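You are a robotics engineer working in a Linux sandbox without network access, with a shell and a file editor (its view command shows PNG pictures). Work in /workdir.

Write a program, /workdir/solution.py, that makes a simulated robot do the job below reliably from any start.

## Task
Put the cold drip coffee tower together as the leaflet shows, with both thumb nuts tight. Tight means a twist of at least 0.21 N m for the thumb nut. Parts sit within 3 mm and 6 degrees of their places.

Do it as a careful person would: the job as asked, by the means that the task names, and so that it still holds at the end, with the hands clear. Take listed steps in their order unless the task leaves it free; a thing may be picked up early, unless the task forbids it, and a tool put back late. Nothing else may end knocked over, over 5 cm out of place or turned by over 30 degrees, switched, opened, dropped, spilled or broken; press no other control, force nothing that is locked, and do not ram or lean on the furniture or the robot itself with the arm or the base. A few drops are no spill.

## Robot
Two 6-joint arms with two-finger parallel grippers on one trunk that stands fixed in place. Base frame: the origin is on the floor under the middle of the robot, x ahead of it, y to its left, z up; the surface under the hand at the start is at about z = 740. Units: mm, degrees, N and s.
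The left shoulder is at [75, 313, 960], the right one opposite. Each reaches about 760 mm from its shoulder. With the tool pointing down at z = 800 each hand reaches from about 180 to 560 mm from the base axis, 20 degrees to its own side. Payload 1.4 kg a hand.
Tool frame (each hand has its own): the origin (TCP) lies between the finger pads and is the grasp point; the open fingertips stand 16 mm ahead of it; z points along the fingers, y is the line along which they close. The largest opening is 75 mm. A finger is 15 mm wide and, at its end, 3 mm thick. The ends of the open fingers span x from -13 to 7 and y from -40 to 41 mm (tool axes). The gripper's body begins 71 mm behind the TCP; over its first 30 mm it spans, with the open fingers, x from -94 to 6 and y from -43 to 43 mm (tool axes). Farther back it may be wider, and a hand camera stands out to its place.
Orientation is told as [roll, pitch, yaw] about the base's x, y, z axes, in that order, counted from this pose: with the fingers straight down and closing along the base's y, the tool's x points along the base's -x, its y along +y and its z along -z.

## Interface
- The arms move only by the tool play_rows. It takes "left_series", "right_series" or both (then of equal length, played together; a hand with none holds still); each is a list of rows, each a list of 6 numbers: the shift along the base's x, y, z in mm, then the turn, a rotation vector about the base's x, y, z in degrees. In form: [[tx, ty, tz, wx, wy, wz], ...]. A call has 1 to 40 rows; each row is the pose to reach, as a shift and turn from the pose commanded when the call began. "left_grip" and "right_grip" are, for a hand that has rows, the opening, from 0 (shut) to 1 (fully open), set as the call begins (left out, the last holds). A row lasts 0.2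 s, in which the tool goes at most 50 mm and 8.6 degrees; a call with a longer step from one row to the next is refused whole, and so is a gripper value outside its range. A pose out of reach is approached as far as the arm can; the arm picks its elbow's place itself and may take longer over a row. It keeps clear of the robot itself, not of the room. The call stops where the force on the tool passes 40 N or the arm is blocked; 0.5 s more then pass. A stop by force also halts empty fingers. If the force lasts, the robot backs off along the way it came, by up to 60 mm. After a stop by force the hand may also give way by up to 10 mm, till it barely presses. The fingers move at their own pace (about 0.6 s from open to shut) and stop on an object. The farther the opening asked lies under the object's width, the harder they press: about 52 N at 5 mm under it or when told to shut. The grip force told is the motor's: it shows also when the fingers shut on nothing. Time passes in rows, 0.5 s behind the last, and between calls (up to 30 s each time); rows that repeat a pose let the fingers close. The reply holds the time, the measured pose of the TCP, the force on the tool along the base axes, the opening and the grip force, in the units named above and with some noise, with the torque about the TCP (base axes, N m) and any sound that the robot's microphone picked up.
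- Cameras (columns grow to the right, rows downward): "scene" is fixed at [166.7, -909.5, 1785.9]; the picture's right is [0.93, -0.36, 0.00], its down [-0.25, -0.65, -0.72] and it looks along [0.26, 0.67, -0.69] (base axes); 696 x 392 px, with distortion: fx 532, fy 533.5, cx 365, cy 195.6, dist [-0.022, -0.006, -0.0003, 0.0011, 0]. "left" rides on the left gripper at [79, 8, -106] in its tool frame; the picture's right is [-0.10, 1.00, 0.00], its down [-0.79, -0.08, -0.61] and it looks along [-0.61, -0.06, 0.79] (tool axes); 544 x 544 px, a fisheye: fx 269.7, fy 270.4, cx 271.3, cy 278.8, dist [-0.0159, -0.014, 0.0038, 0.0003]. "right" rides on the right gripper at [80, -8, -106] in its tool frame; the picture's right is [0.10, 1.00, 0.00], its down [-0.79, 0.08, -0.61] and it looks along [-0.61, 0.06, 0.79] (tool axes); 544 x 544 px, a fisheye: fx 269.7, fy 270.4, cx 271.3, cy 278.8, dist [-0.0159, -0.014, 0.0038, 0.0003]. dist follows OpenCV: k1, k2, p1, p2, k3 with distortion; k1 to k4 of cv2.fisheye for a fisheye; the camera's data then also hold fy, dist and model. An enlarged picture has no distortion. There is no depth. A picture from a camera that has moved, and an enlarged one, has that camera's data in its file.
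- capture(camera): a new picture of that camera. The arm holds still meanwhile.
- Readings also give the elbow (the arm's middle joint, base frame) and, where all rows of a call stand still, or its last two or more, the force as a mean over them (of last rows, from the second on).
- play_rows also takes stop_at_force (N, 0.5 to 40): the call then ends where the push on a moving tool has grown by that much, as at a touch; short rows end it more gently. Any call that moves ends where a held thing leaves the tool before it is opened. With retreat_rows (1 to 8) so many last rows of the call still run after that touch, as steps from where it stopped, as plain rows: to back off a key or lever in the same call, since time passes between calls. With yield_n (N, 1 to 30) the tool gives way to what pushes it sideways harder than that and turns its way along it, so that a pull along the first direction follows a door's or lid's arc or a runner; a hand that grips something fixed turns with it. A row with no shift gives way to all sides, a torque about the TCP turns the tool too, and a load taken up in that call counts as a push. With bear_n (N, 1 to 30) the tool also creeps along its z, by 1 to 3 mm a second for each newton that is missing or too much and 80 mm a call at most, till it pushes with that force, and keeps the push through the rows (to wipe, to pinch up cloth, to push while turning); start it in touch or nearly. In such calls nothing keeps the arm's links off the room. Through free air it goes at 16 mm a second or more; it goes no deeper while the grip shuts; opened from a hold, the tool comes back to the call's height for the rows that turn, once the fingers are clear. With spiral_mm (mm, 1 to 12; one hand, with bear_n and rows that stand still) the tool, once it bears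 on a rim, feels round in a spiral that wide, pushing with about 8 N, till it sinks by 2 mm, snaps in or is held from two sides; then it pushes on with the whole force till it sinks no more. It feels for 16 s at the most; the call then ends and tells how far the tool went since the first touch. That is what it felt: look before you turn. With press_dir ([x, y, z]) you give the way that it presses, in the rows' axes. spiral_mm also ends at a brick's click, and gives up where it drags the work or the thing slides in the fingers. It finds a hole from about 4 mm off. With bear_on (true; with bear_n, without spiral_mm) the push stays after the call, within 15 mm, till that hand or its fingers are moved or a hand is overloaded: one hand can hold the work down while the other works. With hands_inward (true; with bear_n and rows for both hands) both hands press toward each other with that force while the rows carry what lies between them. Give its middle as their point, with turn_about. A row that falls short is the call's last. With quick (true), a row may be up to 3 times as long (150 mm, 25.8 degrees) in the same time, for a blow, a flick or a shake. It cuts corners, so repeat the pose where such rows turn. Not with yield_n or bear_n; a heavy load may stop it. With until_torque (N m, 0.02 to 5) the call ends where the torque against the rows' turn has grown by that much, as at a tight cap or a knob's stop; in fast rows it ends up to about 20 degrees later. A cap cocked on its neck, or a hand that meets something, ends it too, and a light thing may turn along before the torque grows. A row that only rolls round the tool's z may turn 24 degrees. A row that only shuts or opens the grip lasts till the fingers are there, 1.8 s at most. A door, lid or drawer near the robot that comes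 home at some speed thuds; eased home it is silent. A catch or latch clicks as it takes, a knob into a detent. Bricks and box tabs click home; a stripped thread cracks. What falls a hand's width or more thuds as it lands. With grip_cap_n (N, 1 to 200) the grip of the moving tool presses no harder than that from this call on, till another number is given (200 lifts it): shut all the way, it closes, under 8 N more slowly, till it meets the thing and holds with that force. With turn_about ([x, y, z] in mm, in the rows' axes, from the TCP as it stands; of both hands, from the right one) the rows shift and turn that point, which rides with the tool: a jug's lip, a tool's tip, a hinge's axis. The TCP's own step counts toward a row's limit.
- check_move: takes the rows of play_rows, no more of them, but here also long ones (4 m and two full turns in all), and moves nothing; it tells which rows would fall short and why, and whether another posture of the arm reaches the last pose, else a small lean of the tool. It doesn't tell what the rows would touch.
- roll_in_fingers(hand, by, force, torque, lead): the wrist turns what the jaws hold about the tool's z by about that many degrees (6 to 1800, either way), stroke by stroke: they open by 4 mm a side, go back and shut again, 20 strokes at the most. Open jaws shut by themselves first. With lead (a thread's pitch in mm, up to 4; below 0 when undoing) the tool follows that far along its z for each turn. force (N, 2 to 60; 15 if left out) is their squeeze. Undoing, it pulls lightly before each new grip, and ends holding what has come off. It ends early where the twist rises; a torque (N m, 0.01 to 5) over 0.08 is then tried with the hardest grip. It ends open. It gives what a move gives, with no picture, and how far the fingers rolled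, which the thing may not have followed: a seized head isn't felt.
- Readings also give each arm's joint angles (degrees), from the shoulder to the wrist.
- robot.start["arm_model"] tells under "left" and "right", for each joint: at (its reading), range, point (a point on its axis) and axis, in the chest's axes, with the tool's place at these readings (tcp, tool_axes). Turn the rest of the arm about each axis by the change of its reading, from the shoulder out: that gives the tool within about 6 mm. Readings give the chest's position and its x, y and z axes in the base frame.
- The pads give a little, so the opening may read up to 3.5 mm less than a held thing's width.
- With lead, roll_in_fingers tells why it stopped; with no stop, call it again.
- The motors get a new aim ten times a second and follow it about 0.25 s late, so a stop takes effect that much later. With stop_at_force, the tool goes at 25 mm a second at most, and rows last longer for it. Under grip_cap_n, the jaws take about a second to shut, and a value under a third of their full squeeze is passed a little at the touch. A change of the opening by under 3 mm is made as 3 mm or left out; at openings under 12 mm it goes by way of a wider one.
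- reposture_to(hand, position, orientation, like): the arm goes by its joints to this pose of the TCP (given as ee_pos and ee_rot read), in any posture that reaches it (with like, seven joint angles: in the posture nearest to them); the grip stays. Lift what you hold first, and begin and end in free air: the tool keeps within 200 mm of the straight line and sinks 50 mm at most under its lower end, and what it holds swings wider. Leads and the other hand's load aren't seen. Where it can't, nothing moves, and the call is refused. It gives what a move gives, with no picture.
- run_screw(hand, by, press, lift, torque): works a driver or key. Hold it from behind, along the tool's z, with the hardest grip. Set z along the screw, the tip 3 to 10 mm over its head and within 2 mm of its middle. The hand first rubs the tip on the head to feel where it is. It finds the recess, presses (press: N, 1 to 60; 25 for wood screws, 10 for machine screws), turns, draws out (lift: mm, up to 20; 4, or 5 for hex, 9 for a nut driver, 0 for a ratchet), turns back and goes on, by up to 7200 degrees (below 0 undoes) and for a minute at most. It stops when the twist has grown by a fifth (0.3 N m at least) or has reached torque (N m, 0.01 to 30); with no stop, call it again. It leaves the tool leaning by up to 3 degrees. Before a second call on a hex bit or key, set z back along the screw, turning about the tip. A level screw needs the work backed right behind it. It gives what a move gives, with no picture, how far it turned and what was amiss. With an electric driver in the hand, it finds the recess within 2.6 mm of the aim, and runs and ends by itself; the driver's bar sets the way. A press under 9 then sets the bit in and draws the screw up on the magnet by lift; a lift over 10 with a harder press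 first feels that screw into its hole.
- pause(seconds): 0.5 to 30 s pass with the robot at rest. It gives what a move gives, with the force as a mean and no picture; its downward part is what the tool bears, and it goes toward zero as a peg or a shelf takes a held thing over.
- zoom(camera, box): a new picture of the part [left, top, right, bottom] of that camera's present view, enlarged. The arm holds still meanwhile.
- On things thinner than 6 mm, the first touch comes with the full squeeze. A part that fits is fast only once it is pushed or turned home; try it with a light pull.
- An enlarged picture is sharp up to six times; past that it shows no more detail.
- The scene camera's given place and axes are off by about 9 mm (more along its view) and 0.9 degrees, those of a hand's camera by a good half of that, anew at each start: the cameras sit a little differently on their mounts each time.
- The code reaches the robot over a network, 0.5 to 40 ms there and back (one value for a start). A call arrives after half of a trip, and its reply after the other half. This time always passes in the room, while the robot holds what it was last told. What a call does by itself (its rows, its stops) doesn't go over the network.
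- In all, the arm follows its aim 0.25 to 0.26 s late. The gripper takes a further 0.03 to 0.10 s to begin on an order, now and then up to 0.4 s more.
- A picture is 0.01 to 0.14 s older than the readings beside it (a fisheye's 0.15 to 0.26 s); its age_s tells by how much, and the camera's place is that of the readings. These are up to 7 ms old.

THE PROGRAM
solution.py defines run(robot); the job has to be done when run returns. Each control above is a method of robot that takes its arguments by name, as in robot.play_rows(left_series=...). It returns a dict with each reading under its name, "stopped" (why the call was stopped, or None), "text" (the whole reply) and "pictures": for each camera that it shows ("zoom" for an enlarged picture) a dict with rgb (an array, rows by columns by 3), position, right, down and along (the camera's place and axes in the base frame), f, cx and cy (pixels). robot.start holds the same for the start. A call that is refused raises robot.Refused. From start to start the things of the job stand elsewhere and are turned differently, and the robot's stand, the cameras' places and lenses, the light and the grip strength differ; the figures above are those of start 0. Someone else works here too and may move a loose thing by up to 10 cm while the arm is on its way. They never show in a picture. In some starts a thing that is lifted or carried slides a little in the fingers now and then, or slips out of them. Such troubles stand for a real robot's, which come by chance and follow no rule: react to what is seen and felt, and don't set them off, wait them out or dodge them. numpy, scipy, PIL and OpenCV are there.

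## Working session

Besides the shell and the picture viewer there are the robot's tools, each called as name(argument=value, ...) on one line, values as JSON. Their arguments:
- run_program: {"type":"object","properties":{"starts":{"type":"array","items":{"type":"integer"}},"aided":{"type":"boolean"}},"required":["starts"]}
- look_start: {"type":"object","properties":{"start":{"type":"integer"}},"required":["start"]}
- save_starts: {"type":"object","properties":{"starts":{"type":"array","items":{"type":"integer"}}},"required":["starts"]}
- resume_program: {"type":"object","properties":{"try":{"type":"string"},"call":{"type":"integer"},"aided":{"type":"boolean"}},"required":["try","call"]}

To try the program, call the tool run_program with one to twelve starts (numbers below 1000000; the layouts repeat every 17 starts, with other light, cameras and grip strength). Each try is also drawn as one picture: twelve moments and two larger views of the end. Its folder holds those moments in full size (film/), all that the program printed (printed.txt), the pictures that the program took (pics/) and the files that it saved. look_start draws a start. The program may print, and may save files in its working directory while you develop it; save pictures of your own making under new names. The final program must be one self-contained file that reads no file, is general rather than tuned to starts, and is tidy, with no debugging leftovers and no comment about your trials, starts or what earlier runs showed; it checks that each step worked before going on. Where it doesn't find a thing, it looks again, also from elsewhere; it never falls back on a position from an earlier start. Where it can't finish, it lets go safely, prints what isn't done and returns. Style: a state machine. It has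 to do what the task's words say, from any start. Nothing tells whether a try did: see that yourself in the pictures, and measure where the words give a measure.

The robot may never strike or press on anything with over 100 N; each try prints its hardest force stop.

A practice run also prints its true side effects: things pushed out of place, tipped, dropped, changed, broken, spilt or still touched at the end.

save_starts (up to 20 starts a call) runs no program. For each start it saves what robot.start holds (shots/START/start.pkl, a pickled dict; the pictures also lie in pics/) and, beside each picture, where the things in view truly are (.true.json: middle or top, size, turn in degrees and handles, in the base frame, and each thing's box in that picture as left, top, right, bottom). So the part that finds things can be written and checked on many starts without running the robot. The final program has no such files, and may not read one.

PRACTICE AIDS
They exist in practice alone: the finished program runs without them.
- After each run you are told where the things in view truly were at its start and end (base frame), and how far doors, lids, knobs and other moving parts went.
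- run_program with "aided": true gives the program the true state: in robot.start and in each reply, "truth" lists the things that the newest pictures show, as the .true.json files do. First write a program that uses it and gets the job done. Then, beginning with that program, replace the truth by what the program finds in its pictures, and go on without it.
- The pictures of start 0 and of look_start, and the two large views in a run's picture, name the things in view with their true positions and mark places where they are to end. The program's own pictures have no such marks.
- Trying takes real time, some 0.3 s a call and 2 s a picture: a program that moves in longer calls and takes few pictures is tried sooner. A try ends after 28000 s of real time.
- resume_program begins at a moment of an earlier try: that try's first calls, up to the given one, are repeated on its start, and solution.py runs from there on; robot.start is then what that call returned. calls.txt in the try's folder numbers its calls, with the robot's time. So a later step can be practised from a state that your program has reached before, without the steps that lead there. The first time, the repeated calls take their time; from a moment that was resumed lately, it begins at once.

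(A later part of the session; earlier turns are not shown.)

```bash
cd /workdir && cat src/70_hands.py src/75_base.py
```

```text
# ----------------------------------------------------------------------------------------------
# Handling: taking a thing, lining it up over its place, and letting it down.
# ----------------------------------------------------------------------------------------------

def pushing(depth):
    """The lag with which the hand bears down lightly."""
    return np.array([0, 0, -depth, 0, 0, 0.0])


def stance(arm, x, y, z, course, pitch):
    """A pose on the arm's own side, given as for the left arm."""
    return pose(facing(course * arm.side, pitch), [x, y * arm.side, z])


PARKING = (370, 330, 1020, 0, 20)
SPREADING_FORCE = 15.0  # with much more, the tapered fingers climb out of a hole


class Hands:
    def __init__(self, room, eyes):
        self.room, self.eyes = room, eyes

    def travel(self, arm, joints, opening):
        """Takes a free way, if there is one. Empty fingers close before it and open after it."""
        narrow = min(arm.opening, opening)
        path = Space(self.room, arm, narrow).route(joints) if joint_room(joints) > 0 else None
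        if path is None or not arm.may_play(arm.aims_along(path)):
            return False
        arm.claims = []
        arm.follow(path, opening=None if arm.held else narrow)
        if opening > narrow + 3:
            arm.grip(opening)
        return True

    @staticmethod
    def crowded(arm, tools):
        return min(between_arms(arm, tool) for tool in tools) < 2.5 * BETWEEN_ARMS

    def go(self, arm, tool, opening=None, then=()):
        """Takes the hand to a pose. The other one makes room for it and for the poses to come."""
        joints, opening = arm.solve(tool), opening or arm.opening
        if self.crowded(arm, [tool, *then]) or not self.travel(arm, joints, opening):
            self.park(arm.twin)
            if not self.travel(arm, joints, opening):
                raise Setback("there is no free way")
        arm.claims = list(then)

    def visit(self, arm, tool):
        """Takes the hand to a pose if that is well clear of everything. Tells whether it could."""
        joints, opening = arm.solve(tool), arm.opening if arm.held else FULL_OPENING
        return (Space(self.room, arm, opening).gaps(joints[None])[0] > 14
                and self.travel(arm, joints, opening))

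    def park(self, arm):
        parking = stance(arm, *PARKING)
        if norm(difference(parking, arm.tool)) > 20:
            if not self.travel(arm, arm.solve(parking), arm.opening if arm.held else FULL_OPENING):
                raise Setback("there is no free way")

    @staticmethod
    def back_off(arm, tool):
        """Moves the hand straight toward a pose, as far as the arm reaches."""
        path = arm.line(tool)
        path = path[np.minimum.accumulate(joint_room(path)) > 0]
        if len(path):
            arm.follow(path, 0.4)

    def over_tower(self, arm, tool):
        """The pose straight over this one in which the hand and its load are higher than the tower."""
        lowest = apply(tool, hand_corners(arm.opening, arm.held))[:, 2].min()
        return raised(tool, max(self.room.tower_top + 18 - lowest, 0))

    def watch(self, arm, points, skip=(), across=None, from_above=False):
        """Takes the free hand to where its camera sees the points, if possible across a direction.

        Tells whether there is such a place.
        """
        middle = points.mean(0)
        slopes, distances = (([25, 38, 50, 62], [260, 320, 380, 450]) if from_above
                             else ([42, 55, 68, 80], [220, 260, 300, 350]))
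        course, slope, distance = grid(heading(middle - arm.stand) + spaced(-45, 45, 15),
                                       slopes, distances).T
        axes = facing(course, slope - 20 - 10 * from_above)
        eyes = middle - facing(course, slope)[..., 2] * distance[:, None]
        tools = np.vstack([arm.tool[None], pose(axes, eyes - axes @ arm.mount[:3, 3])])
        joints, eyes = arm.solve(tools), apply(tools, arm.mount[:3, 3])
        sight = unit(middle - eyes)
        costs = (strain(joints) / 2 + norm(eyes - middle) / 100
                 + abs(sight[:, 2] + 0.45 + 0.35 * from_above) * 2
                 + angle_between(sight, tools[:, :3, :3] @ [-0.3, 0, 0.95]).clip(15) / 8)
        if across is not None:
            costs += 3 * dot(sight, across) ** 2
        if from_above:
            costs += self.room.random.random(len(costs)) + 3 * (norm(eyes - eyes[0]) < 60)
        else:
            costs[0] -= 0.7
        space, ranked = Space(self.room, arm, FULL_OPENING), []
        things = [thing for thing in self.room.standing(skip) if norm(thing.middle - middle) < 300]
        for i in np.argsort(costs):
            if costs[i] == np.inf or (len(ranked) > 3 and costs[i] > min(ranked)[0]):
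                break
            if space.gaps(joints[i:i + 1])[0] > 14 and (tools[i, 2, 3] > 880 or not from_above):
                hidden = (hand_hides(points, eyes[i], arm.twin.tool, arm.twin.opening)
                          | hand_hides(points, eyes[i], tools[i], FULL_OPENING))
                for thing in things:
                    own = inverse(thing.pose)
                    hidden |= thing.shape.hides(apply(own, points), apply(own, eyes[i]))
                ranked.append((costs[i] + 5 * hidden.mean(), i))
        return any(i == 0 or self.travel(arm, joints[i], FULL_OPENING) for _, i in sorted(ranked)[:4])

    def watch_work(self, arm, place, skip):
        """Has the other hand watch the place that this one works at. Gives the arms that see it."""
        thing, middle = skip[0], apply(place, skip[0].shape.middle)
        points = apply(place, thing.shape.skin[::5])
        watching = self.watch(arm.twin, np.vstack([points, points - 40 * UP]), skip,
                              unit(middle - apply(arm.tool, arm.mount[:3, 3])))
        if not watching:
            self.park(arm.twin)
        return [arm, arm.twin] if watching else [arm]

    def views_of_tower(self, arms):
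        return [self.eyes.view_of_tower(arm) for arm in arms[::-1]][::-1]

    def views_around(self, centre, radius):
        """Some views of the table around a point, from different sides."""
        points = centre * [1, 1, 0] + grid(*[spaced(-radius, radius, 20)] * 2, [TABLE + 20])
        near, far = sorted(self.room.arms, key=lambda arm: norm(arm.stand - centre))
        views, across = [], None
        for arm in (near, far, near, near):
            if (len(views) < 3 and not arm.held and norm(arm.stand - centre) < 750
                    and self.watch(arm, points[::3], (), across, True)):
                views.append(self.eyes.view_of_table(arm, points))
                across = unit(centre - views[-1].eye)
        return views

    def reach_for(self, thing, move):
        """Has a last look at the thing and brings the open fingers to their grip."""
        arm, grip, shape = move.arm, move.grip, thing.shape
        thing.pose = move.take @ inverse(grip.pose)
        self.go(arm, looking(move.take, grip), grip.opening, [move.take])
        fit = self.eyes.refit_near(View(arm), thing, 14, 4)
        log('take', shape.name, arm.name, 'pitch', angle_between(grip.pose[:3, 2], -UP), fit.quality, fit.in_sight,
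            difference(fit.pose, thing.pose, shape.middle), arm.solve(move.take))
        if fit.quality < PLAIN_FIT:
            thing.lost = True
            raise Setback(f"the {shape.name} is not where it was")
        planned, thing.pose = thing.pose, nearest_turn(shape, fit.pose, thing.pose)
        if norm(difference(thing.pose, planned, shape.middle) * [1, 1, 1, 1.5, 1.5, 1]) > 24:
            raise Setback(f"the {shape.name} has moved")
        take = thing.pose @ grip.pose
        arm.settle(take @ shift(grip.retreat), 2.5)
        arm.slide(take, 0.3)
        return take

    def take(self, thing, move, lift):
        arm, grip, shape = move.arm, move.grip, thing.shape
        take = self.reach_for(thing, move)
        arm.settle(take, 1.2)
        before = arm.tool  # dev
        arm.aim = arm.reading
        if grip.opening > grip.width:
            arm.grip(0, grip_cap_n=200)
        else:
            arm.grip(FULL_OPENING, grip_cap_n=SPREADING_FORCE)
        log('gripped', arm.opening, difference(take, before), difference(arm.tool, before))
        if abs(arm.opening - grip.width + 1) > 4.5:
            arm.grip(grip.opening)
            arm.slide(looking(arm.tool, grip), 0.4, lag=pushing(0))
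            thing.lost = True
            raise Setback(f"the fingers have missed the {shape.name}")
        thing.in_hand, thing.grip, arm.held = inverse(arm.tool) @ thing.pose, grip, thing
        if lift:
            arm.slide(raised(arm.tool, lift), 0.3)

    def drag(self, thing, move):
        """Pulls a shelf over the table with the fingertips in its hole."""
        arm = move.arm
        self.reach_for(thing, move)
        thing.lost = True
        arm.slide(shift((move.put - move.take)[:3, 3]) @ arm.tool, 0.2)
        thing.pose = move.goal.pose
        arm.slide(raised(arm.tool, 50), 0.4, lag=pushing(0))

    def tool_for(self, arm, place):
        """The pose of the hand that brings what it holds to the place."""
        thing = arm.held
        return nearest_turn(thing.shape, place, arm.tool @ thing.in_hand) @ inverse(thing.in_hand)

    @staticmethod
    def forget_held(arm):
        thing = arm.held
        thing.pose, thing.in_hand, arm.held = arm.tool @ thing.in_hand, None, None

    def let_go(self, arm):
        grip = arm.held.grip
        self.forget_held(arm)
        arm.grip(grip.opening, grip_cap_n=200)
        arm.slide(arm.tool @ shift(grip.retreat), 0.4, lag=pushing(0))

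    def set_down(self, arm, place):
        """Puts the held thing on the table."""
        thing = arm.held
        tool = place @ inverse(thing.in_hand)
        self.go(arm, raised(tool, 40), then=[tool])
        self.eyes.measure_held([View(arm)], False)
        carry = arm.lag
        self.hold_at(arm, raised(place, 10))
        arm.slide(self.tool_for(arm, raised(place, -5)), 0.15, lag=carry)
        log('set down', (arm.tool @ thing.in_hand - place)[:3, 3], arm.lag - carry)
        arm.slide(arm.tool, 0.2, lag=pushing(2))
        self.let_go(arm)

    def line_up(self, arm, watchers, support, offset, height):
        """Holds the thing so high over its place, which is given in the support's axes.

        Gives the place as the arm has to aim at it.
        """
        eyes, thing = self.eyes, arm.held
        for round_ in range(5):
            views = self.views_of_tower(watchers)
            if not eyes.measure_held(views, round_ > 0):
                raise Setback(f"the {thing.shape.name} cannot be made out in the fingers")
            seen = support.pose
            if support is not eyes.base:
                fit = eyes.measure(views, support, 0.7, 0.3)
                log('support', fit.quality, fit.in_sight, difference(fit.pose, support.pose, UP * support.shape.height))
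                seen = fit.pose if fit.quality > PLAIN_FIT else seen
            place = arm.tool @ inverse(views[0].tool) @ seen @ shift(offset)
            tool = self.tool_for(arm, raised(place, height))
            miss = difference(tool, arm.tool, thing.in_hand[:3, 3])
            log('line up', miss)
            if norm(miss[:2]) < 0.8 and norm(miss[3:]) < 1.2 and abs(miss[2]) < 3.5:
                break
            if joint_room(arm.solve(np.array([tool, raised(tool, -height)]))).min() < 0:
                raise Setback(f"the {thing.shape.name} has turned too far in the fingers")
            if norm(miss[:2]) > 6 and miss[2] > -6:
                self.hold_at(arm, raised(place, height + 8))
            self.hold_at(arm, raised(place, height))
        return place

    def hold_at(self, arm, place):
        """Brings the underside of the held thing to the place, as exactly as the arm can."""
        for _ in range(5):
            tool = self.tool_for(arm, place)
            miss = difference(tool, arm.tool, arm.held.in_hand[:3, 3])
            if norm(miss * [1, 1, 0.15, 0.4, 0.4, 0.6]) < 0.55:
                break
            arm.slide(tool, 0.3)

    def height_over(self, arm, place):
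        return apply(inverse(place), apply(arm.tool, arm.held.in_hand[:3, 3]))

    @staticmethod
    def wiggle(arm, reach, sink):
        """Sinks while going to and fro, so that what meets a rim slides over it and finds its way in."""
        count = np.arange(1, 41)
        way = circle(5)[(count - 1) // 8] * np.sin(count * np.pi / 4)[:, None] * reach
        twist = 0 if arm.held.shape.round else reach / 3 * np.sin(count * np.pi * 0.3)
        steps = np.c_[way[:, :2], -sink * count / 40, 0 * way[:, :2], twist + 0 * count]
        arm.play(nudged(arm.aim, steps))

    def lower(self, arm, place, entry, force):
        """Lets the held thing down onto its place, which it enters at the height `entry`.

        Tells whether it got there. force is how many mm of lag may bear on it at the end.
        """
        carry, self.eyes.pushed = arm.lag, 1.0

        def down_to(height, steer):
            lag = np.r_[arm.lag[:2], carry[2], arm.lag[3:]] if steer else carry
            arm.slide(self.tool_for(arm, raised(place, height)), 0.2, lag=lag)
            log('  down', height - entry, self.height_over(arm, place) - UP * entry, arm.lag - carry, arm.force, arm.opening)
            return self.height_over(arm, place)[2]

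        reaches, begun = [2.5, 3.5, 5.0], entry - self.height_over(arm, place)[2]
        depths = [-3, 0, 4, 9, 14, 19, 26, *spaced(26, max(entry, 27), 45)[1:]]
        for depth in [depth for depth in depths if begun - 3 < depth < entry - 1] + [entry + 5]:
            if depth == 14 and arm.held.shape is SLEEVE:
                arm.grip(0, grip_cap_n=5)
            reached = down_to(entry - depth, depth < 10)
            while reached > max(entry - depth + 7, 2.5) and reaches:
                down_to(reached + 2, False)
                self.wiggle(arm, reaches.pop(0), 8)
                log('stirred', self.height_over(arm, place) - UP * entry, arm.lag - carry)
                reached = down_to(entry - depth, False)
            if reached > max(entry - depth + 7, 2.5):
                break
        if reached < 8:
            arm.slide(self.tool_for(arm, place), 0.2, lag=pushing(force))
            reached = self.height_over(arm, place)[2]
        arm.slide(arm.tool, 0.2, lag=pushing(3) if reached < 8 else carry)
        log('seated', self.height_over(arm, place), arm.lag, arm.force)
        return reached < 8
# ----------------------------------------------------------------------------------------------
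# Sliding the base to where both arms can work on the top of the tower.
# ----------------------------------------------------------------------------------------------

WORK_PLACE = np.array([320.0, 0.0, 90.0])
WORK_LEEWAY = np.array([18.0, 22.0, 9.0])
TRAIL = 132.0
PULL_HEIGHT, PULL_OPENING = 85.0, 36.0


def off_work_place(stations):
    """How far the base is from the work place; up to 1 is near enough."""
    off = stations - WORK_PLACE
    off[..., 2] = wrapped(off[..., 2], 180)
    return norm(off / WORK_LEEWAY)


def dragged(stations, rod, ends, count=12):
    """Where the base passes while one of its rods is pulled straight to the given places.

    A point near the other rod trails behind. Also tells how much of the way is a push.
    """
    way = hinge(stations[..., 2], 2)[..., :2, 0] * rod
    start = stations[..., :2] + ROD_X * way
    step, passed, pushed = (ends - start) / count, [], 0.0
    for i in range(1, count + 1):
        pushed = pushed + np.maximum(-dot(step, way), 0)
        way = unit(way * TRAIL + step)
        passed.append(np.concatenate([start + i * step - ROD_X * way,
                                      heading(way * rod)[..., None]], -1))
    return np.stack(passed, -2), pushed


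class BaseMover:
    def __init__(self, room, hands):
        self.room, self.hands = room, hands

    def lane(self):
        """Points around all that the base covers now, on its way and at the work place."""
        corners = grid([-1, 1], [-1, 1], [0])
        return np.vstack([apply(self.room.base.pose, corners * [110, 65, 0]),
                          apply(Calibration.on_table(WORK_PLACE), corners * [140, 95, 0])])

    def in_the_way(self):
        """The loose things on the bare table in the base's lane."""
        room, hull = self.room, ConvexHull(self.lane()[:, :2]).equations
        return [thing for thing in room.standing([room.base])
                if not thing.fitted and thing.shape is not PEG
                and room.floor(thing.middle[None], -10)[0] == TABLE
                and (apply(thing.pose, thing.shape.skin)[:, :2] @ hull[:, :2].T + hull[:, 2]).max(1).min() < 0]

    def pulls(self, base):
        """Pulls, as a rod and the stations passed, in the order of how well a second one ends."""
        room = self.room
        free = room.free_table([thing for thing in room.things if thing is base or thing.fitted]).reshape(len(MAP_X), len(MAP_Y))
        rim = np.array([p for p in grid(spaced(-100, 100, 25), spaced(-55, 55, 28), [0])
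                        if abs(p[0]) == 100 or abs(p[1]) == 55])

        def cost(passed, pushed):
            cells = (apply(Calibration.on_table(passed[..., 1::2, :]), rim)[..., :2]
                     - [MAP_X[0], MAP_Y[0]]) / MAP_STEP
            i, j = np.moveaxis(np.clip(cells, 0, np.array(free.shape) - 1).astype(int), -1, 0)
            return np.maximum(14 - free[i, j].min(-1), 0).sum(-1) / 25 + pushed / 60

        here = np.r_[base.pose[:2, 3], heading(base.pose[:3, 0])]
        firsts = grid(spaced(260, 420, 16), spaced(-150, 150, 17))
        seconds = np.vstack([grid([-16, 0, 16], [-30, -10, 10, 30]) + WORK_PLACE[:2] + [0, y]
                             for y in (-ROD_X, ROD_X)])
        found = []
        for rod in (1, -1):
            passed, pushed = dragged(here, rod, firsts)
            then, pushed_then = dragged(passed[:, None, -1], -rod, seconds)
            rest = (cost(then, pushed_then) + off_work_place(then[..., -1, :])).min(1) + 0.7
            total = cost(passed, pushed) + np.minimum(rest, off_work_place(passed[:, -1]))
            found += [(value, rod, np.vstack([here, way])) for value, way in zip(total, passed)]
        return [pull[1:] for pull in sorted(found, key=lambda pull: pull[0])]

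    def hand_way(self, arm, base, rod, stations):
        """The cost and the poses of a hand that leads the rod through these stations."""
        places, here = Calibration.on_table(stations), base.pose
        points = apply(places, [ROD_X * rod, 0, PULL_HEIGHT])
        course = heading(points - arm.stand)
        best = np.inf, None
        for at_start, at_end in grid(*[[0, -20, 20, -40, 40]] * 2):
            tools = pose(facing(course + np.linspace(at_start, at_end, len(course)), 70), points)
            tools = drawn_back(tools, 3)
            joints = arm.solve(np.vstack([drawn_back(tools[[0, -1]], 26), tools[::2]]))
            cost = strain(joints).max()
            for row, place in zip(joints, np.vstack([places[[0, -1]], places[::2]])):
                if cost < best[0]:
                    self.room.move_tower(place)
                    gap = Space(self.room, arm, PULL_OPENING, alone=True).gaps(row[None])[0]
                    cost = max(cost, strain(joints).max() + 12 / min(gap, 10) if gap > 4 else np.inf)
            if cost < best[0]:
                best = cost, tools
        self.room.move_tower(here)
        return best

    def pull(self):
        """Makes one pull toward the work place."""
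        base = self.room.base
        for rod, stations in self.pulls(base)[:40]:
            (cost, tools), arm = min(((self.hand_way(arm, base, rod, stations), arm)
                                      for arm in self.room.arms), key=lambda pair: pair[0][0])
            if tools is not None:
                break
        else:
            raise Setback("no way to slide the base")
        log('pull', arm.name, rod, cost, stations[0], stations[-1])
        hands, planned = self.hands, base.pose
        hands.park(arm.twin)
        hands.go(arm, drawn_back(tools[0], 30), PULL_OPENING)
        fit = hands.eyes.refit_near(View(arm), base, 8, 0.6)
        hands.eyes.lose_base()
        error = difference(fit.pose, planned, [ROD_X * rod, 0, PULL_HEIGHT])
        log('near', fit.quality, fit.in_sight, error)
        if fit.quality < PLAIN_FIT - 0.05:
            raise Setback("the base is not where it was")
        take = shift(*error[:2], 0) @ tools[0]
        arm.settle(drawn_back(take, 26), 3)
        arm.slide(take, 0.3)
        arm.aim = arm.reading
        arm.grip(0, grip_cap_n=25)
        log('gripped', arm.opening, difference(arm.tool, take))
        if arm.opening < 3:
            raise Setback("the fingers have missed the rod")
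        arm.follow(arm.solve(tools[1:]), 0.25)
        log('pulled', difference(arm.tool, tools[-1]), arm.force)
        arm.slide(nudged(arm.tool, difference(tools[-1], arm.tool) * [1, 1, 0, 0, 0, 0]), 0.2)
        log('pulled', difference(arm.tool, tools[-1]), arm.force, arm.opening)
        arm.slide(arm.tool, 0.3, lag=pushing(0))
        arm.grip(PULL_OPENING, grip_cap_n=200)
        self.room.move_tower(shift(*difference(arm.tool, tools[-1])[:2], 0)
                             @ Calibration.on_table(stations[-1]))
        log('expected', base.pose[:2, 3], heading(base.pose[:3, 0]))
        arm.slide(drawn_back(arm.tool, 26), 0.4)
        arm.slide(raised(arm.tool, 160), 0.7)
        hands.park(arm)
```

```bash
cd /workdir && cat src/80_nuts.py src/90_job.py
```

```text
# ----------------------------------------------------------------------------------------------
# Screwing on the thumb nuts. The hand leans so far that its wrist stands over the rod.
# ----------------------------------------------------------------------------------------------

NUT_OPENING = 44.0
TIGHT = 0.31  # N m to turn a nut up to, beyond what the arm reads while it turns empty


def about_rod(seat, angles):
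    """The turns about the upright line through the seat."""
    return shift(seat) @ spin(angles) @ shift(-seat)


def some_of(stroke):
    return list(stroke[::len(stroke) // 4 + 1]) + list(stroke[-1:])


class NutTurner:
    def __init__(self, room, hands):
        self.room, self.hands = room, hands
        self.alarm = 0.1

    @staticmethod
    def stroke_from(arm, tool, seat):
        """The poses of the longest clockwise stroke that the joints allow, this one among them."""
        tools = about_rod(seat, np.arange(180, -180, -3)) @ tool
        joints = arm.solve(np.stack([tools, raised(tools, 25)]))
        good = (joint_room(joints) > 5).all(0) & (np.abs(joints[0, :, 5]) < 100)
        middle = np.where(good, np.abs(joints[0, :, 5]), np.inf).argmin()
        tools, good = (np.roll(a, len(good) // 2 - middle, 0) for a in (tools, good))
        runs = np.cumsum(~good)
        return tools[good & (runs == runs[len(good) // 2])]

    def start(self, arm, place):
        """Sets the held nut on the rod and turns it in. Tells whether it withstands a light pull."""
        hands, carry = self.hands, arm.lag
        self.alarm, hands.eyes.pushed = 0.1, 1.0
        for height in (11, 8, 5, 2):
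            arm.slide(hands.tool_for(arm, raised(place, height)), 0.2,
                      lag=np.r_[arm.lag[:2], carry[2], arm.lag[3:]])
            log('  nut down', height, hands.height_over(arm, place), arm.lag - carry, arm.force)
        tools = self.stroke_from(arm, hands.tool_for(arm, raised(place, 2)), place[:3, 3])
        tools = tools[norm(difference(tools, arm.tool)).argmin():]
        for part in np.array_split(tools, min(4, len(tools))):
            arm.follow(arm.solve(part), 0.4, lag=carry)
            log('first', len(tools) * 3, hands.height_over(arm, place), arm.lag - carry, arm.force, arm.moment * 100)
            if abs(arm.lag[5] - carry[5]) > 4:
                break
        before = arm.tool
        arm.slide(before, 0.2, lag=carry + pushing(-12))
        risen = difference(arm.tool, before)[2]
        log('pulled', risen, arm.force)
        if risen < 4:
            arm.slide(before, 0.2, lag=pushing(0))
            hands.forget_held(arm)
            arm.grip(NUT_OPENING)
        return risen < 4

    def stroke(self, arm, seat):
        """The poses of a stroke with the fingers around the nut."""
        strokes = [self.stroke_from(arm, drawn_back(pose(facing(0, pitch), seat + UP * 11.5), 10), seat)
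                   for pitch in (15, 25, 35, 45)]
        return max(strokes, key=lambda stroke: min(len(stroke), 40))

    @staticmethod
    def turn_open(arm, tools, at, **options):
        now = norm(difference(tools, arm.tool)).argmin()
        arm.follow(arm.solve(tools[np.linspace(now, at, abs(now - at) + 1).astype(int)]), **options)

    def grip_anew(self, arm, tools, at, force):
        """Turns the open hand to a pose of the stroke and shuts it there."""
        self.turn_open(arm, tools, at, lag=pushing(0))
        arm.settle(tools[at], 1.2, 2)
        arm.aim = arm.reading
        arm.grip(0, grip_cap_n=force)
        log('  gripped', arm.opening, difference(arm.tool, tools[at]), arm.moment * 100)
        if abs(arm.opening - 27) > 4:
            raise Setback("the fingers have missed the thumb nut")

    @staticmethod
    def let_go(arm):
        arm.slide(arm.tool, 0.3, lag=pushing(0))
        arm.grip(NUT_OPENING)

    def run_down(self, arm, seat):
        """Gives the nut one stroke. Tells whether it ran free to the end."""
        tools = self.stroke(arm, seat)
        self.grip_anew(arm, tools, 0, 14)
        free = arm.follow(arm.solve(tools), 0.6, until_torque=self.alarm)
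        log('stroke', free, 3 * norm(difference(tools, arm.tool)).argmin(), arm.lag, arm.moment * 100)
        self.let_go(arm)
        return free

    def tighten(self, arm, seat):
        """Turns the nut on in small steps. Tells whether it has become tight."""
        tools, idle, twists = self.stroke(arm, seat), [], []
        start = max(len(tools) // 2 - 6, 0)
        self.turn_open(arm, tools, start, lag=pushing(0))
        for _ in range(12):
            idle.append(self.turn_a_little(arm))
        self.grip_anew(arm, tools, start, 200)
        while len(twists) < 45 and not (len(twists) > 2 and np.mean(twists[-3:]) > TIGHT):
            twists.append(self.turn_a_little(arm) - np.median(idle[3:]))
        log('tightened', (np.array(idle) * 100).round().astype(int), (np.array(twists) * 100).round().astype(int), arm.lag)
        self.let_go(arm)
        self.hands.eyes.pushed = 3.0
        return np.mean(twists[-3:]) > TIGHT - 0.05

    @staticmethod
    def turn_a_little(arm):
        """Gives the twist that the arm reads then, its own friction included."""
        arm.play(np.array([nudged(arm.aim, [0, 0, 0, 0, 0, -1.2], [0, 0, 10])] * 2))
        return arm.moment[2]
# ----------------------------------------------------------------------------------------------
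# The job, as a state machine.
# ----------------------------------------------------------------------------------------------

# The leaflet's order. A part sits at (+-x, 0, z) on the last one of its support's shape, and has
# to be let down from `entry` over that place.
Step = namedtuple("Step", "shape support x z entry")
STEPS = [
    Step(CARAFE, BASE, 0, PLATE, 7.4),
    *[Step(SLEEVE, BASE, ROD_X, PLATE, 204)] * 2,
    Step(SHELF, BASE, 0, 108, 118),
    Step(CUP, SHELF, 0, -10, SPIGOT),
    Step(SIEVE, CUP, 0, 26, 30),
    *[Step(SLEEVE, BASE, ROD_X, 120, 106)] * 2,
    Step(SHELF, BASE, 0, 206, 20),
    *[Step(NUT, BASE, ROD_X, 218, 8)] * 2,
    Step(TANK, SHELF, 0, -10, SPIGOT),
    Step(LID, TANK, 0, 77, 5),
]

# Where a hand looks from: x, y, z, course and pitch.
OVER_MIDDLE, BESIDE_TOWER = (345, 110, 1020, -15, 20), (290, 150, 1040, -35, 30)
OVER_TABLE = [(480, 170, 1010, 20, 20), (470, 450, 1000, -20, 20), PARKING]
MOST_SETBACKS, MOST_MOVES, MOST_SEARCHES, MOST_PULLS, MOST_STROKES = 10, 12, 4, 7, 45


class State(Enum):
    SURVEY = auto()
    CHOOSE = auto()
    FIND_BASE = auto()
    SEARCH = auto()
    SLIDE_BASE = auto()
    DRAG = auto()
    TAKE = auto()
    SET_DOWN = auto()
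    LINE_UP = auto()
    INSERT = auto()
    START_NUT = auto()
    RUN_NUT_DOWN = auto()
    TIGHTEN_NUT = auto()
    CHECK = auto()
    RECOVER = auto()
    GIVE_UP = auto()
    FINISH = auto()
    END = auto()


class Job:
    """Each state is a method of the same name, which gives the next state."""

    def __init__(self, robot):
        self.robot, self.arms = robot, [Arm(robot, "left"), Arm(robot, "right")]
        self.room = Room(self.arms)
        self.eyes, self.planner = Eyes(self.room), Planner(self.room)
        self.hands = Hands(self.room, self.eyes)
        self.mover, self.turner = BaseMover(self.room, self.hands), NutTurner(self.room, self.hands)
        self.state, self.trouble, self.tower, self.pulls = State.SURVEY, None, [self.room.base], 0
        self.begin_step()

    def begin_step(self):
        self.thing = self.move = self.offset = self.place = None
        self.watchers, self.on_seat, self.resisted, self.tight = [], False, False, False
        self.setbacks = self.moves = self.searches = self.line_ups = self.insertions = self.strokes = 0

    def run(self):
        while self.state is not State.END:
            log('--', self.state.name)
            checkpoint(self)
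            try:
                self.state = getattr(self, self.state.name.lower())()
            except (Setback, self.robot.Refused, np.linalg.LinAlgError, ValueError) as trouble:
                log('SETBACK', repr(trouble), traceback.format_exc() if not isinstance(trouble, Setback) else '')
                self.trouble, self.setbacks = trouble, self.setbacks + 1
                self.state = {State.GIVE_UP: State.FINISH, State.FINISH: State.END}.get(
                    self.state, State.RECOVER if self.setbacks <= MOST_SETBACKS else State.GIVE_UP)
        for step in STEPS[len(self.tower) - 1:]:
            print(f"Not done: {step.shape.name} ({self.trouble})")

    @property
    def step(self):
        return STEPS[len(self.tower) - 1]

    @property
    def support(self):
        return [thing for thing in self.tower if thing.shape is self.step.support][-1]

    @property
    def seat(self):
        return self.support.pose @ shift(self.offset)

    def goals(self):
        """The free places of this step."""
        step, goals = self.step, []
        for x in sorted({step.x, -step.x}):
            goal = Goal(self.support.pose @ shift(x, 0, step.z), step.entry + 22)
            if step.shape is NUT:
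                nearest = min(self.arms, key=lambda arm: norm(arm.stand - goal.pose[:3, 3]))
                goal = goal._replace(arms=[nearest], grips=GRIPS[NUT][2:6])
            if all(norm(thing.pose[:3, 3] - goal.pose[:3, 3]) > 20 for thing in self.tower
                   if thing.shape is step.shape):
                goals.append(goal)
        return goals

    # Looking

    def survey(self):
        """Looks over the whole table. The base also tells how the arms' readings err."""
        eyes, views, first_time = self.eyes, [], self.room.base.pose is None
        for arm in self.arms if first_time else []:
            self.hands.go(arm, pose(facing(0, 20), arm.tool[:3, 3] * [1, 1, 0] + [10, 0, 1025]))
        for arm in self.arms:
            if first_time and self.hands.visit(arm, stance(arm, *OVER_MIDDLE)):
                view = View(arm)
                eyes.sight_fingers(view)
                eyes.search_base(view)
            points = grid(spaced(390, 790, 20), spaced(60, 560, 20) * arm.side, [750, 800])
            for place in OVER_TABLE:
                if not arm.held and self.hands.visit(arm, stance(arm, *place)):
                    views.append(eyes.view_of_table(arm, points))
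                    if first_time and (place is PARKING or eyes.base.lost):
                        eyes.search_base(views[-1])
        if eyes.base.lost:
            raise Setback("the base is not to be seen")
        eyes.search(views)
        return State.CHOOSE

    def find_base(self):
        hands = self.hands
        for arm in self.arms:
            hands.back_off(arm, hands.over_tower(arm, arm.tool))
        for arm in sorted(self.arms, key=lambda arm: -arm.side * arm.tool[1, 3]):
            hands.park(arm)
        for arm in self.arms:
            for place in [BESIDE_TOWER, PARKING, OVER_MIDDLE, OVER_TABLE[0]][:1 if arm.held else None]:
                if (hands.visit(arm, hands.over_tower(arm, stance(arm, *place)))
                        and self.eyes.search_base(View(arm))):
                    break
            hands.park(arm)
        if self.room.base.lost:
            raise Setback("the base is not to be seen")
        return State.CHOOSE

    def search(self):
        """Looks for lost things: where they were last, then all over, then part by part."""
        self.searches += 1
        lost = [thing for thing in self.room.things if thing.lost]
        last_seen = [thing.middle for thing in lost if thing.pose is not None]
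        if self.searches % 2 and last_seen:
            regions = [(centre, 130 + 20 * self.searches) for centre in last_seen]
        elif self.searches == 2 and last_seen:
            return State.SURVEY
        else:
            regions = [(centre, 170) for centre in grid([600, 360], [-330, 0, 330], [TABLE])]
        for centre, radius in regions:
            if any(thing.lost for thing in lost):
                centre = np.r_[centre[:2], TABLE + 20]
                views = self.hands.views_around(centre, radius - 30)
                if views:
                    self.eyes.search(views, (centre, radius + 30))
        if not any(thing.lost for thing in lost):
            self.searches = 0
        return State.CHOOSE

    # Deciding

    def choose(self):
        room = self.room
        if len(self.tower) > len(STEPS):
            return State.FINISH
        if room.base.lost:
            return State.SURVEY if room.base.pose is None else State.FIND_BASE
        if any(arm.held for arm in self.arms):
            return self.choose_for_held()
        if self.on_seat:
            return State.CHECK
        if any(thing.lost for thing in room.things) and self.searches < 2:
            return State.SEARCH
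        leeway = (1 + self.pulls / 8) * (1 if len(self.tower) == 1 else 2.5)
        if (off_work_place(self.eyes.calibration.stations[-1]) > leeway and self.pulls < MOST_PULLS
                and all(thing.shape is not SHELF for thing in self.tower)):
            return self.clear_lane()
        things = [thing for thing in room.loose(self.step.shape) if not thing.lost]
        if not things and self.searches < MOST_SEARCHES:
            return State.SEARCH
        goals, planner = self.goals(), self.planner
        ways = [(State.TAKE, lambda thing: planner.straight(thing, goals)),
                (State.TAKE, lambda thing: planner.by_rests(thing, goals))]
        if self.step.shape is SHELF:
            slippery = self.thing in things and len(self.thing.failed_grips) > 2
            ways.insert(0 if slippery else 2, (State.DRAG, planner.drag))
        for some in ([thing for thing in things if thing is self.thing], things):
            for state, plan in ways:
                moves = [(move.cost, move, thing) for thing in some for move in [plan(thing)] if move]
                if moves:
                    _, self.move, self.thing = min(moves, key=first)
                    self.moves += 1
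                    self.trouble = "it does not get to its place"
                    return state if self.moves <= MOST_MOVES else State.GIVE_UP
        if things and self.setbacks < 2:
            things[0].lost = True
            raise Setback(f"no grip on the {self.step.shape.name} is free")
        self.trouble = "it is out of reach" if things else "it is not to be found"
        return State.GIVE_UP

    def clear_lane(self):
        for thing in self.mover.in_the_way() if self.moves < 4 else []:
            move = self.planner.straight(thing, self.planner.rests(thing, [self.mover.lane()]))
            if move:
                self.thing, self.move, self.moves = thing, move, self.moves + 1
                return State.TAKE
        return State.SLIDE_BASE

    def choose_for_held(self):
        """After a setback: another go at the thing's place, or else back to the table."""
        arm, planner = self.move.arm, self.planner
        move = None
        if self.move.goal.then is None and self.line_ups < 3:
            move = planner.carry_on(arm, self.goals())
        move = move or planner.carry_on(arm, planner.rests(arm.held))
        if move is None:
            self.trouble = "there is no place to set it down"
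            return State.GIVE_UP
        self.move = move
        return State.LINE_UP if move.goal.then is None else State.SET_DOWN

    # Moving things

    def slide_base(self):
        self.pulls += 1
        self.mover.pull()
        return State.FIND_BASE

    def drag(self):
        log('drag', self.thing.middle, self.move.grip.name, self.move.goal.pose[:3, 3])
        self.thing.failed_grips = []
        self.hands.drag(self.thing, self.move)
        return State.CHOOSE

    def take(self):
        thing, move, self.line_ups = self.thing, self.move, 0
        log('move', thing.shape.name, move.cost, thing.middle, thing.tilt, 'to', move.goal.pose[:3, 3],
            angle_between(move.goal.pose[:3, 2], UP), move.goal.then is not None)
        over = apply(inverse(move.goal.pose), thing.pose[:3, 3])
        entered = move.goal.then is None and norm(over[:2]) < 3.5 and -3 < over[2] < self.step.entry - 1
        thing.failed_grips.append((move.arm, move.grip.name))
        self.hands.take(thing, move, 0 if entered else 42)
        thing.failed_grips.pop()
        if move.goal.then is not None:
            return State.SET_DOWN
        if entered:
            self.offset, self.place = apply(inverse(self.support.pose), move.goal.pose[:3, 3]), move.goal.pose
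            return State.INSERT
        return State.LINE_UP

    def set_down(self):
        thing, move = self.thing, self.move
        self.hands.set_down(move.arm, move.put @ inverse(move.grip.pose))
        thing.pose, thing.failed_grips = move.goal.then, []
        thing.lost = not np.allclose(move.goal.then, move.goal.pose)
        return State.CHOOSE

    def line_up(self):
        thing, move, hands, arm = self.thing, self.move, self.hands, self.move.arm
        self.line_ups += 1
        self.offset = apply(inverse(self.support.pose), move.goal.pose[:3, 3]).round(1)
        tools = [move.put @ inverse(move.grip.pose) @ inverse(thing.in_hand)]
        if thing.shape is NUT:
            tools = some_of(self.turner.stroke_from(arm, tools[0], self.seat[:3, 3])[1:]) or tools
        ready, tools = raised(tools[0], move.goal.lift), tools + [raised(tools[0], move.goal.lift / 2)]
        above = hands.over_tower(arm, ready)
        if above[2, 3] > ready[2, 3] + 15 and joint_room(arm.solve(above)) > 2:
            hands.go(arm, above, then=tools)
            self.eyes.view_of_tower(arm)
        hands.go(arm, ready, then=tools)
        self.watchers = hands.watch_work(arm, arm.tool @ thing.in_hand, [thing, self.room.base, self.support])
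        self.place = hands.line_up(arm, self.watchers, self.support, self.offset, self.step.entry + 6)
        return State.START_NUT if thing.shape is NUT else State.INSERT

    def insert(self):
        arm, hands, entry = self.move.arm, self.hands, self.step.entry
        self.on_seat = True
        arrived = hands.lower(arm, self.place, entry, min(3 + 12 * self.insertions, 45))
        self.insertions += 1
        if not arrived and entry - hands.height_over(arm, self.place)[2] < 14:
            raise Setback(f"the {self.thing.shape.name} does not go in")
        hands.let_go(arm)
        return State.CHECK

    def start_nut(self):
        self.on_seat, self.resisted, self.tight = True, False, False
        if not self.turner.start(self.move.arm, self.place):
            raise Setback("the thumb nut has not caught the thread")
        return State.CHECK

    def run_nut_down(self):
        arm, seat = self.move.arm, self.place[:3, 3]
        stroke = self.turner.stroke(arm, seat)
        if len(stroke) < 12:
            self.trouble = "the arm cannot turn it there"
            return State.GIVE_UP
        if norm(difference(stroke, arm.tool) * [1, 1, 0.5, 1, 1, 1]).min() > 12:
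            self.hands.back_off(arm, raised(arm.tool, 25))
            self.hands.go(arm, raised(stroke[0], 25), NUT_OPENING, some_of(stroke))
            self.watchers = self.hands.watch_work(arm, self.seat, [self.thing, self.room.base])
        for _ in range(3):
            self.strokes += 1
            if self.strokes > MOST_STROKES:
                self.trouble = "it does not screw down"
                return State.GIVE_UP
            self.resisted = not self.turner.run_down(arm, seat)
            if self.resisted:
                break
        return State.CHECK

    def tighten_nut(self):
        self.tight = self.turner.tighten(self.move.arm, self.place[:3, 3])
        self.resisted = False
        return State.CHECK

    # Checking

    def check(self):
        """Looks whether the thing that was let go of is on its seat."""
        thing, step, arm, hands = self.thing, self.step, self.move.arm, self.hands
        skip = [thing, self.room.base, self.support]
        if not self.watchers:
            hands.watch(arm, apply(self.seat, thing.shape.skin[::5]), skip)
            self.watchers = hands.watch_work(arm, self.seat, skip)
        views = hands.views_of_tower(self.watchers)
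        fit = self.eyes.measure_over(views, thing, self.seat, step.entry)
        off, tilt = apply(inverse(self.seat), fit.pose[:3, 3]), angle_between(fit.pose[:3, 2], UP)
        log('check', thing.shape.name, fit.quality, off, tilt)
        thing.pose, thing.lost = fit.pose, False
        if fit.quality < PLAIN_FIT:
            thing.pose, thing.lost, self.on_seat = self.seat, True, False
            raise Setback(f"the {thing.shape.name} is not on the tower")
        if thing.shape is NUT and not self.tight:
            self.place = arm.tool @ inverse(views[0].tool) @ self.seat
            if self.resisted and off[2] > 2:
                self.turner.alarm = min(self.turner.alarm + 0.03, 0.22)
            return State.TIGHTEN_NUT if self.resisted and off[2] <= 2 else State.RUN_NUT_DOWN
        if thing.shape is not NUT and (off[2] > 2.3 or tilt > 4 or norm(off[:2]) > 4.5):
            self.on_seat = False
            raise Setback(f"the {thing.shape.name} is not seated")
        thing.pose = nearest_turn(thing.shape, self.seat, thing.pose)
        thing.fitted, thing.in_tower = True, inverse(self.room.base.pose) @ thing.pose
        if thing.shape in (SLEEVE, SHELF):
            self.eyes.frame = self.eyes.frame.joined(thing.shape, self.offset)
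        if thing.shape is NUT:
            arm.slide(raised(arm.tool, 25))
        self.tower.append(thing)
        self.begin_step()
        return State.CHOOSE

    # Trouble, and the end

    def recover(self):
        """Brings the hands into the clear, with whatever they still hold."""
        reply = self.robot.pause(seconds=0.5)
        self.watchers = []
        for arm in self.arms:
            arm.read(reply)
            if norm(arm.lag[:3]) > 25:
                arm.slide(arm.tool, 0.5, lag=pushing(0))
            if arm.held and not arm.has_hold:
                thing, arm.squeezing = arm.held, False
                self.hands.forget_held(arm)
                thing.lost = True
                arm.grip(thing.grip.opening, grip_cap_n=200)
                self.hands.back_off(arm, arm.tool @ shift(thing.grip.retreat))
            elif arm.held and self.on_seat:
                height = self.step.entry + 12 - self.hands.height_over(arm, self.place)[2]
                arm.grip(0 if arm.squeezing else None, grip_cap_n=200)
                self.hands.back_off(arm, raised(arm.tool, max(height, 0)))
                self.on_seat = False
            elif arm.squeezing and not arm.held:
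                arm.grip(arm.opening + 22, grip_cap_n=200)
                self.hands.back_off(arm, drawn_back(arm.tool, 28))
            arm.claims = []
        return State.CHOOSE

    def give_up(self):
        """Sets down what is held, or lets go of it where it is supported."""
        for arm in self.arms:
            if arm.held:
                move = None if self.on_seat else self.planner.carry_on(arm, self.planner.rests(arm.held))
                if move:
                    self.hands.set_down(arm, move.put @ inverse(move.grip.pose))
                else:
                    self.hands.let_go(arm)
        return State.FINISH

    def finish(self):
        for arm in sorted(self.arms, key=lambda arm: -arm.side * arm.tool[1, 3]):
            if arm.held or arm.squeezing:
                arm.held = None
                arm.grip(arm.opening + 22, grip_cap_n=200)
            self.hands.park(arm)
        return State.END


def run(robot):
    Job(robot).run()
```

```bash
cd /workdir && cat dev/x7.py dev/wrap.py dev/mk.sh dev/lib.py dev/ed.py dev/log.sh dev/see.py; ls runs/036_start7 runs/036_start1 | head -40; cat runs/036_start7/printed.txt | tail -5
```

```text
RESUME=None
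def run(robot):
    job=load_state(RESUME,robot) if RESUME else Job(robot)
    job.run()


# ---- development wrapper: records the replies and a log
import pickle, time, traceback
np.set_printoptions(precision=1, suppress=True, linewidth=200)
_resume=globals().get('RESUME'); _first=int(_resume.split('_')[-1][:-4]) if _resume else 0
if _resume: open('from.txt','w').write(_resume)
_calls=[]; _log=open('log.txt','w'); _now=[0.]
def _f(x): return round(float(x),2) if isinstance(x,(float,np.floating)) else [_f(y) for y in x] if isinstance(x,(list,tuple)) else int(x) if isinstance(x,np.integer) else x
def log(*a):
    print(f'[{_first+len(_calls)} {_now[0]:.0f}s]',*map(_f,a),file=_log,flush=True)
def checkpoint(obj):
    if obj.state.name in ('CHOOSE','RECOVER','TAKE','LINE_UP','CHECK','TIGHTEN_NUT','SEARCH'): save_state(obj,f'state_{_first+len(_calls)}.pkl')
def _slim(r):
    r=dict(r)
    if 'pictures' in r: r['pictures']={k:{a:b for a,b in p.items() if a!='rgb'} for k,p in r['pictures'].items()}
    return r
class _Recorder:
    def __init__(s,r): s._r=r; s.start=r.start; s.Refused=r.Refused
    def __getattr__(s,name):
        def call(**kw):
            try: r=getattr(s._r,name)(**kw)
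            except s._r.Refused as e:
                _calls.append((name,kw,'refused: '+str(e))); log('REFUSED',name,e); raise
            _calls.append((name,kw,_slim(r))); _now[0]=r.get('t',_now[0])
            if r.get('stopped'): log('stopped',name,r['stopped'])
            return r
        return call
_run=run
def run(robot):
    try: _run(_Recorder(robot))
    except Exception:
        log(traceback.format_exc()); print(traceback.format_exc().splitlines()[-1])
    finally: pickle.dump((_slim(robot.start),_calls),open('calls.pkl','wb'))
#!/bin/bash
# dev build: all modules + given files + recording wrapper
cd /workdir; (for f in src/*.py "$@"; do cat $f; echo; echo; done; cat dev/state.py dev/wrap.py) > solution.py; python3 -c "import ast;ast.parse(open('solution.py').read())"
import glob,pickle,json,sys,time,os
for _f in sorted(glob.glob('/workdir/src/*.py')): exec(compile(open(_f).read(),_f,'exec'))
exec(compile(open('/workdir/dev/tools.py').read(),'tools','exec'))
def sub(f,a,b):
    import glob
    f=glob.glob(f'/workdir/src/{f}*')[0] if not f.endswith('.py') else '/workdir/'+f
    s=open(f).read(); assert s.count(a)==1,(f,a,s.count(a)); open(f,'w').write(s.replace(a,b))
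def between(f,a,z,b):
    """replaces from a up to (not including) z"""
    import glob
    f=glob.glob(f'/workdir/src/{f}*')[0]; s=open(f).read(); assert s.count(a)==1,(f,a,s.count(a))
    i=s.index(a); j=s.index(z,i+1) if z else len(s); open(f,'w').write(s[:i]+b+s[j:])
#!/bin/bash
# log.sh [from] [to] [run]: the log without detail lines
d=${3:-$(ls -d /workdir/runs/* | tail -1)}; echo $d; grep -v '^  \|s\]   \|s\] base [lr]\|s\] tower\|^$' $d/log.txt | sed -n "${1:-1},${2:-\$}p" | sed 's/  */ /g; s/\[ /[/g; s/ \]/]/g; s/-0\.\([] ]\)/0\1/g; s/\.\([] ]\)/\1/g' | cut -c1-170
# see.py x.py run from to [size]: replays and shows the refits
exec(open('dev/lib.py').read()); exec(open(sys.argv[1]).read())
ONLY=os.environ.get('ONLY'); lo,hi,size=(list(map(int,sys.argv[3:]))+[330])[:3]; rp=replay_from(sys.argv[2],lo); ims=[]; _r=Eyes.refit
def refit(self,view,thing,*a,**k):
    f=_r(self,view,thing,*a,**k); views=[view]
    if lo<=(rp.i+rp.first)<=hi:
        S=self.frame if thing is self.base else thing.shape
        if not ONLY or ONLY in S.name: ims.extend(label(crop(view,S,f.pose,size),f'{(rp.i+rp.first)} {S.name} {f.quality:.2f} {view.arm.name}') for view in views)
    if (rp.i+rp.first)>hi: raise EOFError
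    return f
Eyes.refit=refit
try: run(rp)
except Exception as e: print(repr(e))
sheet(ims,1320//size)
runs/036_start1:
calls.pkl
calls.txt
film
film.png
log.txt
pics
printed.txt
solution.py
state_1020.pkl
state_1045.pkl
state_1071.pkl
state_1087.pkl
state_1097.pkl
state_1132.pkl
state_1143.pkl
state_1151.pkl
state_116.pkl
state_1188.pkl
state_1191.pkl
state_1245.pkl
state_1272.pkl
state_1301.pkl
state_1326.pkl
state_1354.pkl
state_1380.pkl
state_1390.pkl
state_1425.pkl
state_1436.pkl
state_1446.pkl
state_1490.pkl
state_1500.pkl
state_1508.pkl
state_152.pkl
state_1592.pkl
state_1602.pkl
state_188.pkl
state_199.pkl
state_253.pkl
state_263.pkl
```

```bash
cd /workdir && cat dev/tools.py dev/state.py; ls runs/036_start7; tail -5 runs/036_start7/log.txt; cat runs/036_start7/printed.txt; dmesg 2>/dev/null | tail -5; cat /sys/fs/cgroup/memory.max /sys/fs/cgroup/memory.events 2>/dev/null
```

```text
from PIL import Image
import pickle,time,json,os
np.set_printoptions(precision=2,suppress=True,linewidth=200)
def draw(view,pic,items,scale=1,gamma=.8):
    im=cv2.resize((255*(pic.rgb/255.)**gamma).astype(np.uint8),None,fx=scale,fy=scale,interpolation=cv2.INTER_CUBIC)
    for shape,X in items:
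        o,_=view.outline(shape,X)
        if len(o.points)==0: continue
        u=(pic.project(apply(view.to_camera,o.points))+.5)*scale-.5
        for p,w in zip(u,o.weight):
            if np.abs(p).max()<5000: cv2.circle(im,(int(p[0]*16),int(p[1]*16)),14,(0,255,0) if w>.6 else (255,0,255),-1,cv2.LINE_AA,4)
    return im
def crop(view,shape,X,size=300,pts=None):
    C=apply(view.to_camera,apply(X,shape.skin if pts is None else pts))
    p=max(view.pictures,key=lambda p:p.shows(p.project(C)).mean()**4*p.focal[0])
    u=p.project(C); u=u[p.shows(u,-60)] if p.shows(u,-60).any() else u; h=(u.max(0)-u.min(0)).max()*.6+3; k=max(1,min(5,int(size/h/2+1))); c=(u.min(0)+u.max(0))/2*k
    return cv2.resize(cv2.getRectSubPix(draw(view,p,[(shape,X)],k),(int(2*h*k),)*2,tuple(c)),(size,size),interpolation=cv2.INTER_AREA)[::-1,::-1].copy()
def label(im,t): cv2.putText(im,t,(3,14),0,.45,(0,0,0),3); cv2.putText(im,t,(3,14),0,.45,(255,255,0),1); return im
def sheet(ims,cols,path='/workdir/dev/m.png'):
    ims=list(ims)+[ims[0]*0]*(-len(ims)%cols)
    Image.fromarray(np.vstack([np.hstack(ims[i:i+cols]) for i in range(0,len(ims),cols)])).save(path)
class Fake:
    class Refused(Exception): pass
    def __init__(s,start): s.start=start
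def reading(hand,M,opening=75):
    e=Rotation.from_matrix(M[:3,:3]@np.diag([-1.,1,-1])).as_euler('xyz',degrees=True)
    return {hand+'_ee_pos':M[:3,3],hand+'_ee_rot':e,hand+'_opening':opening,hand+'_force':[0,0,0]}
class Replay:
    """gives back a recorded try's replies in order"""
    class Refused(Exception): pass
    def __init__(s,run):
        s.dir=f'/workdir/runs/{run}'; st,s.calls=pickle.load(open(s.dir+'/calls.pkl','rb')); s.i=0
        s.files={}
        for f in sorted(os.listdir(s.dir+'/pics')):
            if f.endswith('.png'): s.files.setdefault(int(f.split('_')[0]),[]).append(f)
        s.files=dict(zip([0]*bool(st.get('pictures'))+[i+1 for i,c in enumerate(s.calls) if not isinstance(c[2],str) and c[2].get('pictures')],s.files.values()))
        s.start=s.load(st,0)
    def load(s,r,n):
        if r.get('pictures'):
            r=dict(r); r['pictures']={k:{**p,'rgb':np.array(Image.open(s.dir+'/pics/'+[f for f in s.files[n] if n or k in f][0]).convert('RGB'))} for k,p in r['pictures'].items()}
        return r
    def __getattr__(s,name):
        def call(**kw):
            if s.i>=len(s.calls): raise EOFError
            n,k,r=s.calls[s.i]; s.i+=1
            assert n==name,(s.i,n,name)
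            if isinstance(r,str): raise s.Refused(r)
            return s.load(r,s.i)
        return call
def log(*a): pass
NAMES={'dripper base':BASE,'dripper shelf':SHELF,'pillar sleeve':SLEEVE,'thumb nut':NUT,'small carafe':CARAFE,'filter cup':CUP,'dripper tank':TANK,'coffee sieve':SIEVE,'knobbed lid':LID}
def truth_of(layout):
    T={}
    for c in ['scene','left','right']:
        for t in json.load(open(f'/workdir/shots/{layout%17}/pics/000_{c}.true.json'))['things']: T[(t['name'],tuple(t['centre']))]=t
    return list(T.values())
def true_pose(t):
    if 'board' in t['name']: return BOARD,shift(*t['centre'][:2],740)@spin(t['yaw'])
    S=NAMES[t['name']]; return S,shift(t['centre'])@spin(t['yaw'])@shift(0,0,-S.height/2)
def start_view(s,hand):
    st=pickle.load(open(f'/workdir/shots/{s}/start.pkl','rb')); rb=Fake(st); rb.capture=lambda camera:st
    def zoom(**k): raise rb.Refused()
    rb.zoom=zoom
    return View(Arm(rb,hand))
exec(open('/workdir/dev/state.py').read())
def checkpoint(o): pass

def replay_from(run_,call):
    """Replay of a run from its last checkpoint at or before the call; sets RESUME"""
    global RESUME
    d='/workdir/runs/'+run_; rp=Replay(run_); rp.first=0; RESUME=None
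    if os.path.exists(d+'/from.txt'): RESUME=open(d+'/from.txt').read(); rp.first=int(RESUME.split('_')[-1][:-4])
    ns=[n for n in (int(f[6:-4]) for f in os.listdir(d) if f.startswith('state_')) if n<=call]
    if ns: RESUME=f'{d}/state_{max(ns)}.pkl'; rp.i=max(ns)-rp.first
    return rp
import pickle
def save_state(obj,path):
    G=globals(); named={id(v):k for k,v in G.items() if (isinstance(v,Shape) and len(k)>2 and k.isupper()) or (isinstance(v,type) and v.__module__==Shape.__module__)}
    class P(pickle.Pickler):
        def persistent_id(s,o): return 'robot' if type(o).__name__ in('_Recorder','Replay','Fake') else named.get(id(o))
    with open(path,'wb') as f: P(f).dump(obj)
def load_state(path,robot):
    class U(pickle.Unpickler):
        def persistent_load(s,k): return robot if k=='robot' else globals()[k]
    return U(open(path,'rb')).load()
calls.txt
film
film.png
log.txt
pics
printed.txt
solution.py
[59 20s] base right 0.79 0.65 [478.3  38.5  29.3] [ 0.1  0.   0.  -0.   0.  -0. ]
[94 29s] search base right 0.66
[97 29s] base right 0.69 1.0 [475.9  37.   28.8] [ 0.   0.  -0.1 -0.   0.   0. ]
[97 29s] found carafe 0.57 [ 565.9 -151.5  781.5] 0.34 -118.71
[97 29s] found tank 0.57 [ 665.5 -153.2  794.1] 0.19 67.22
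```

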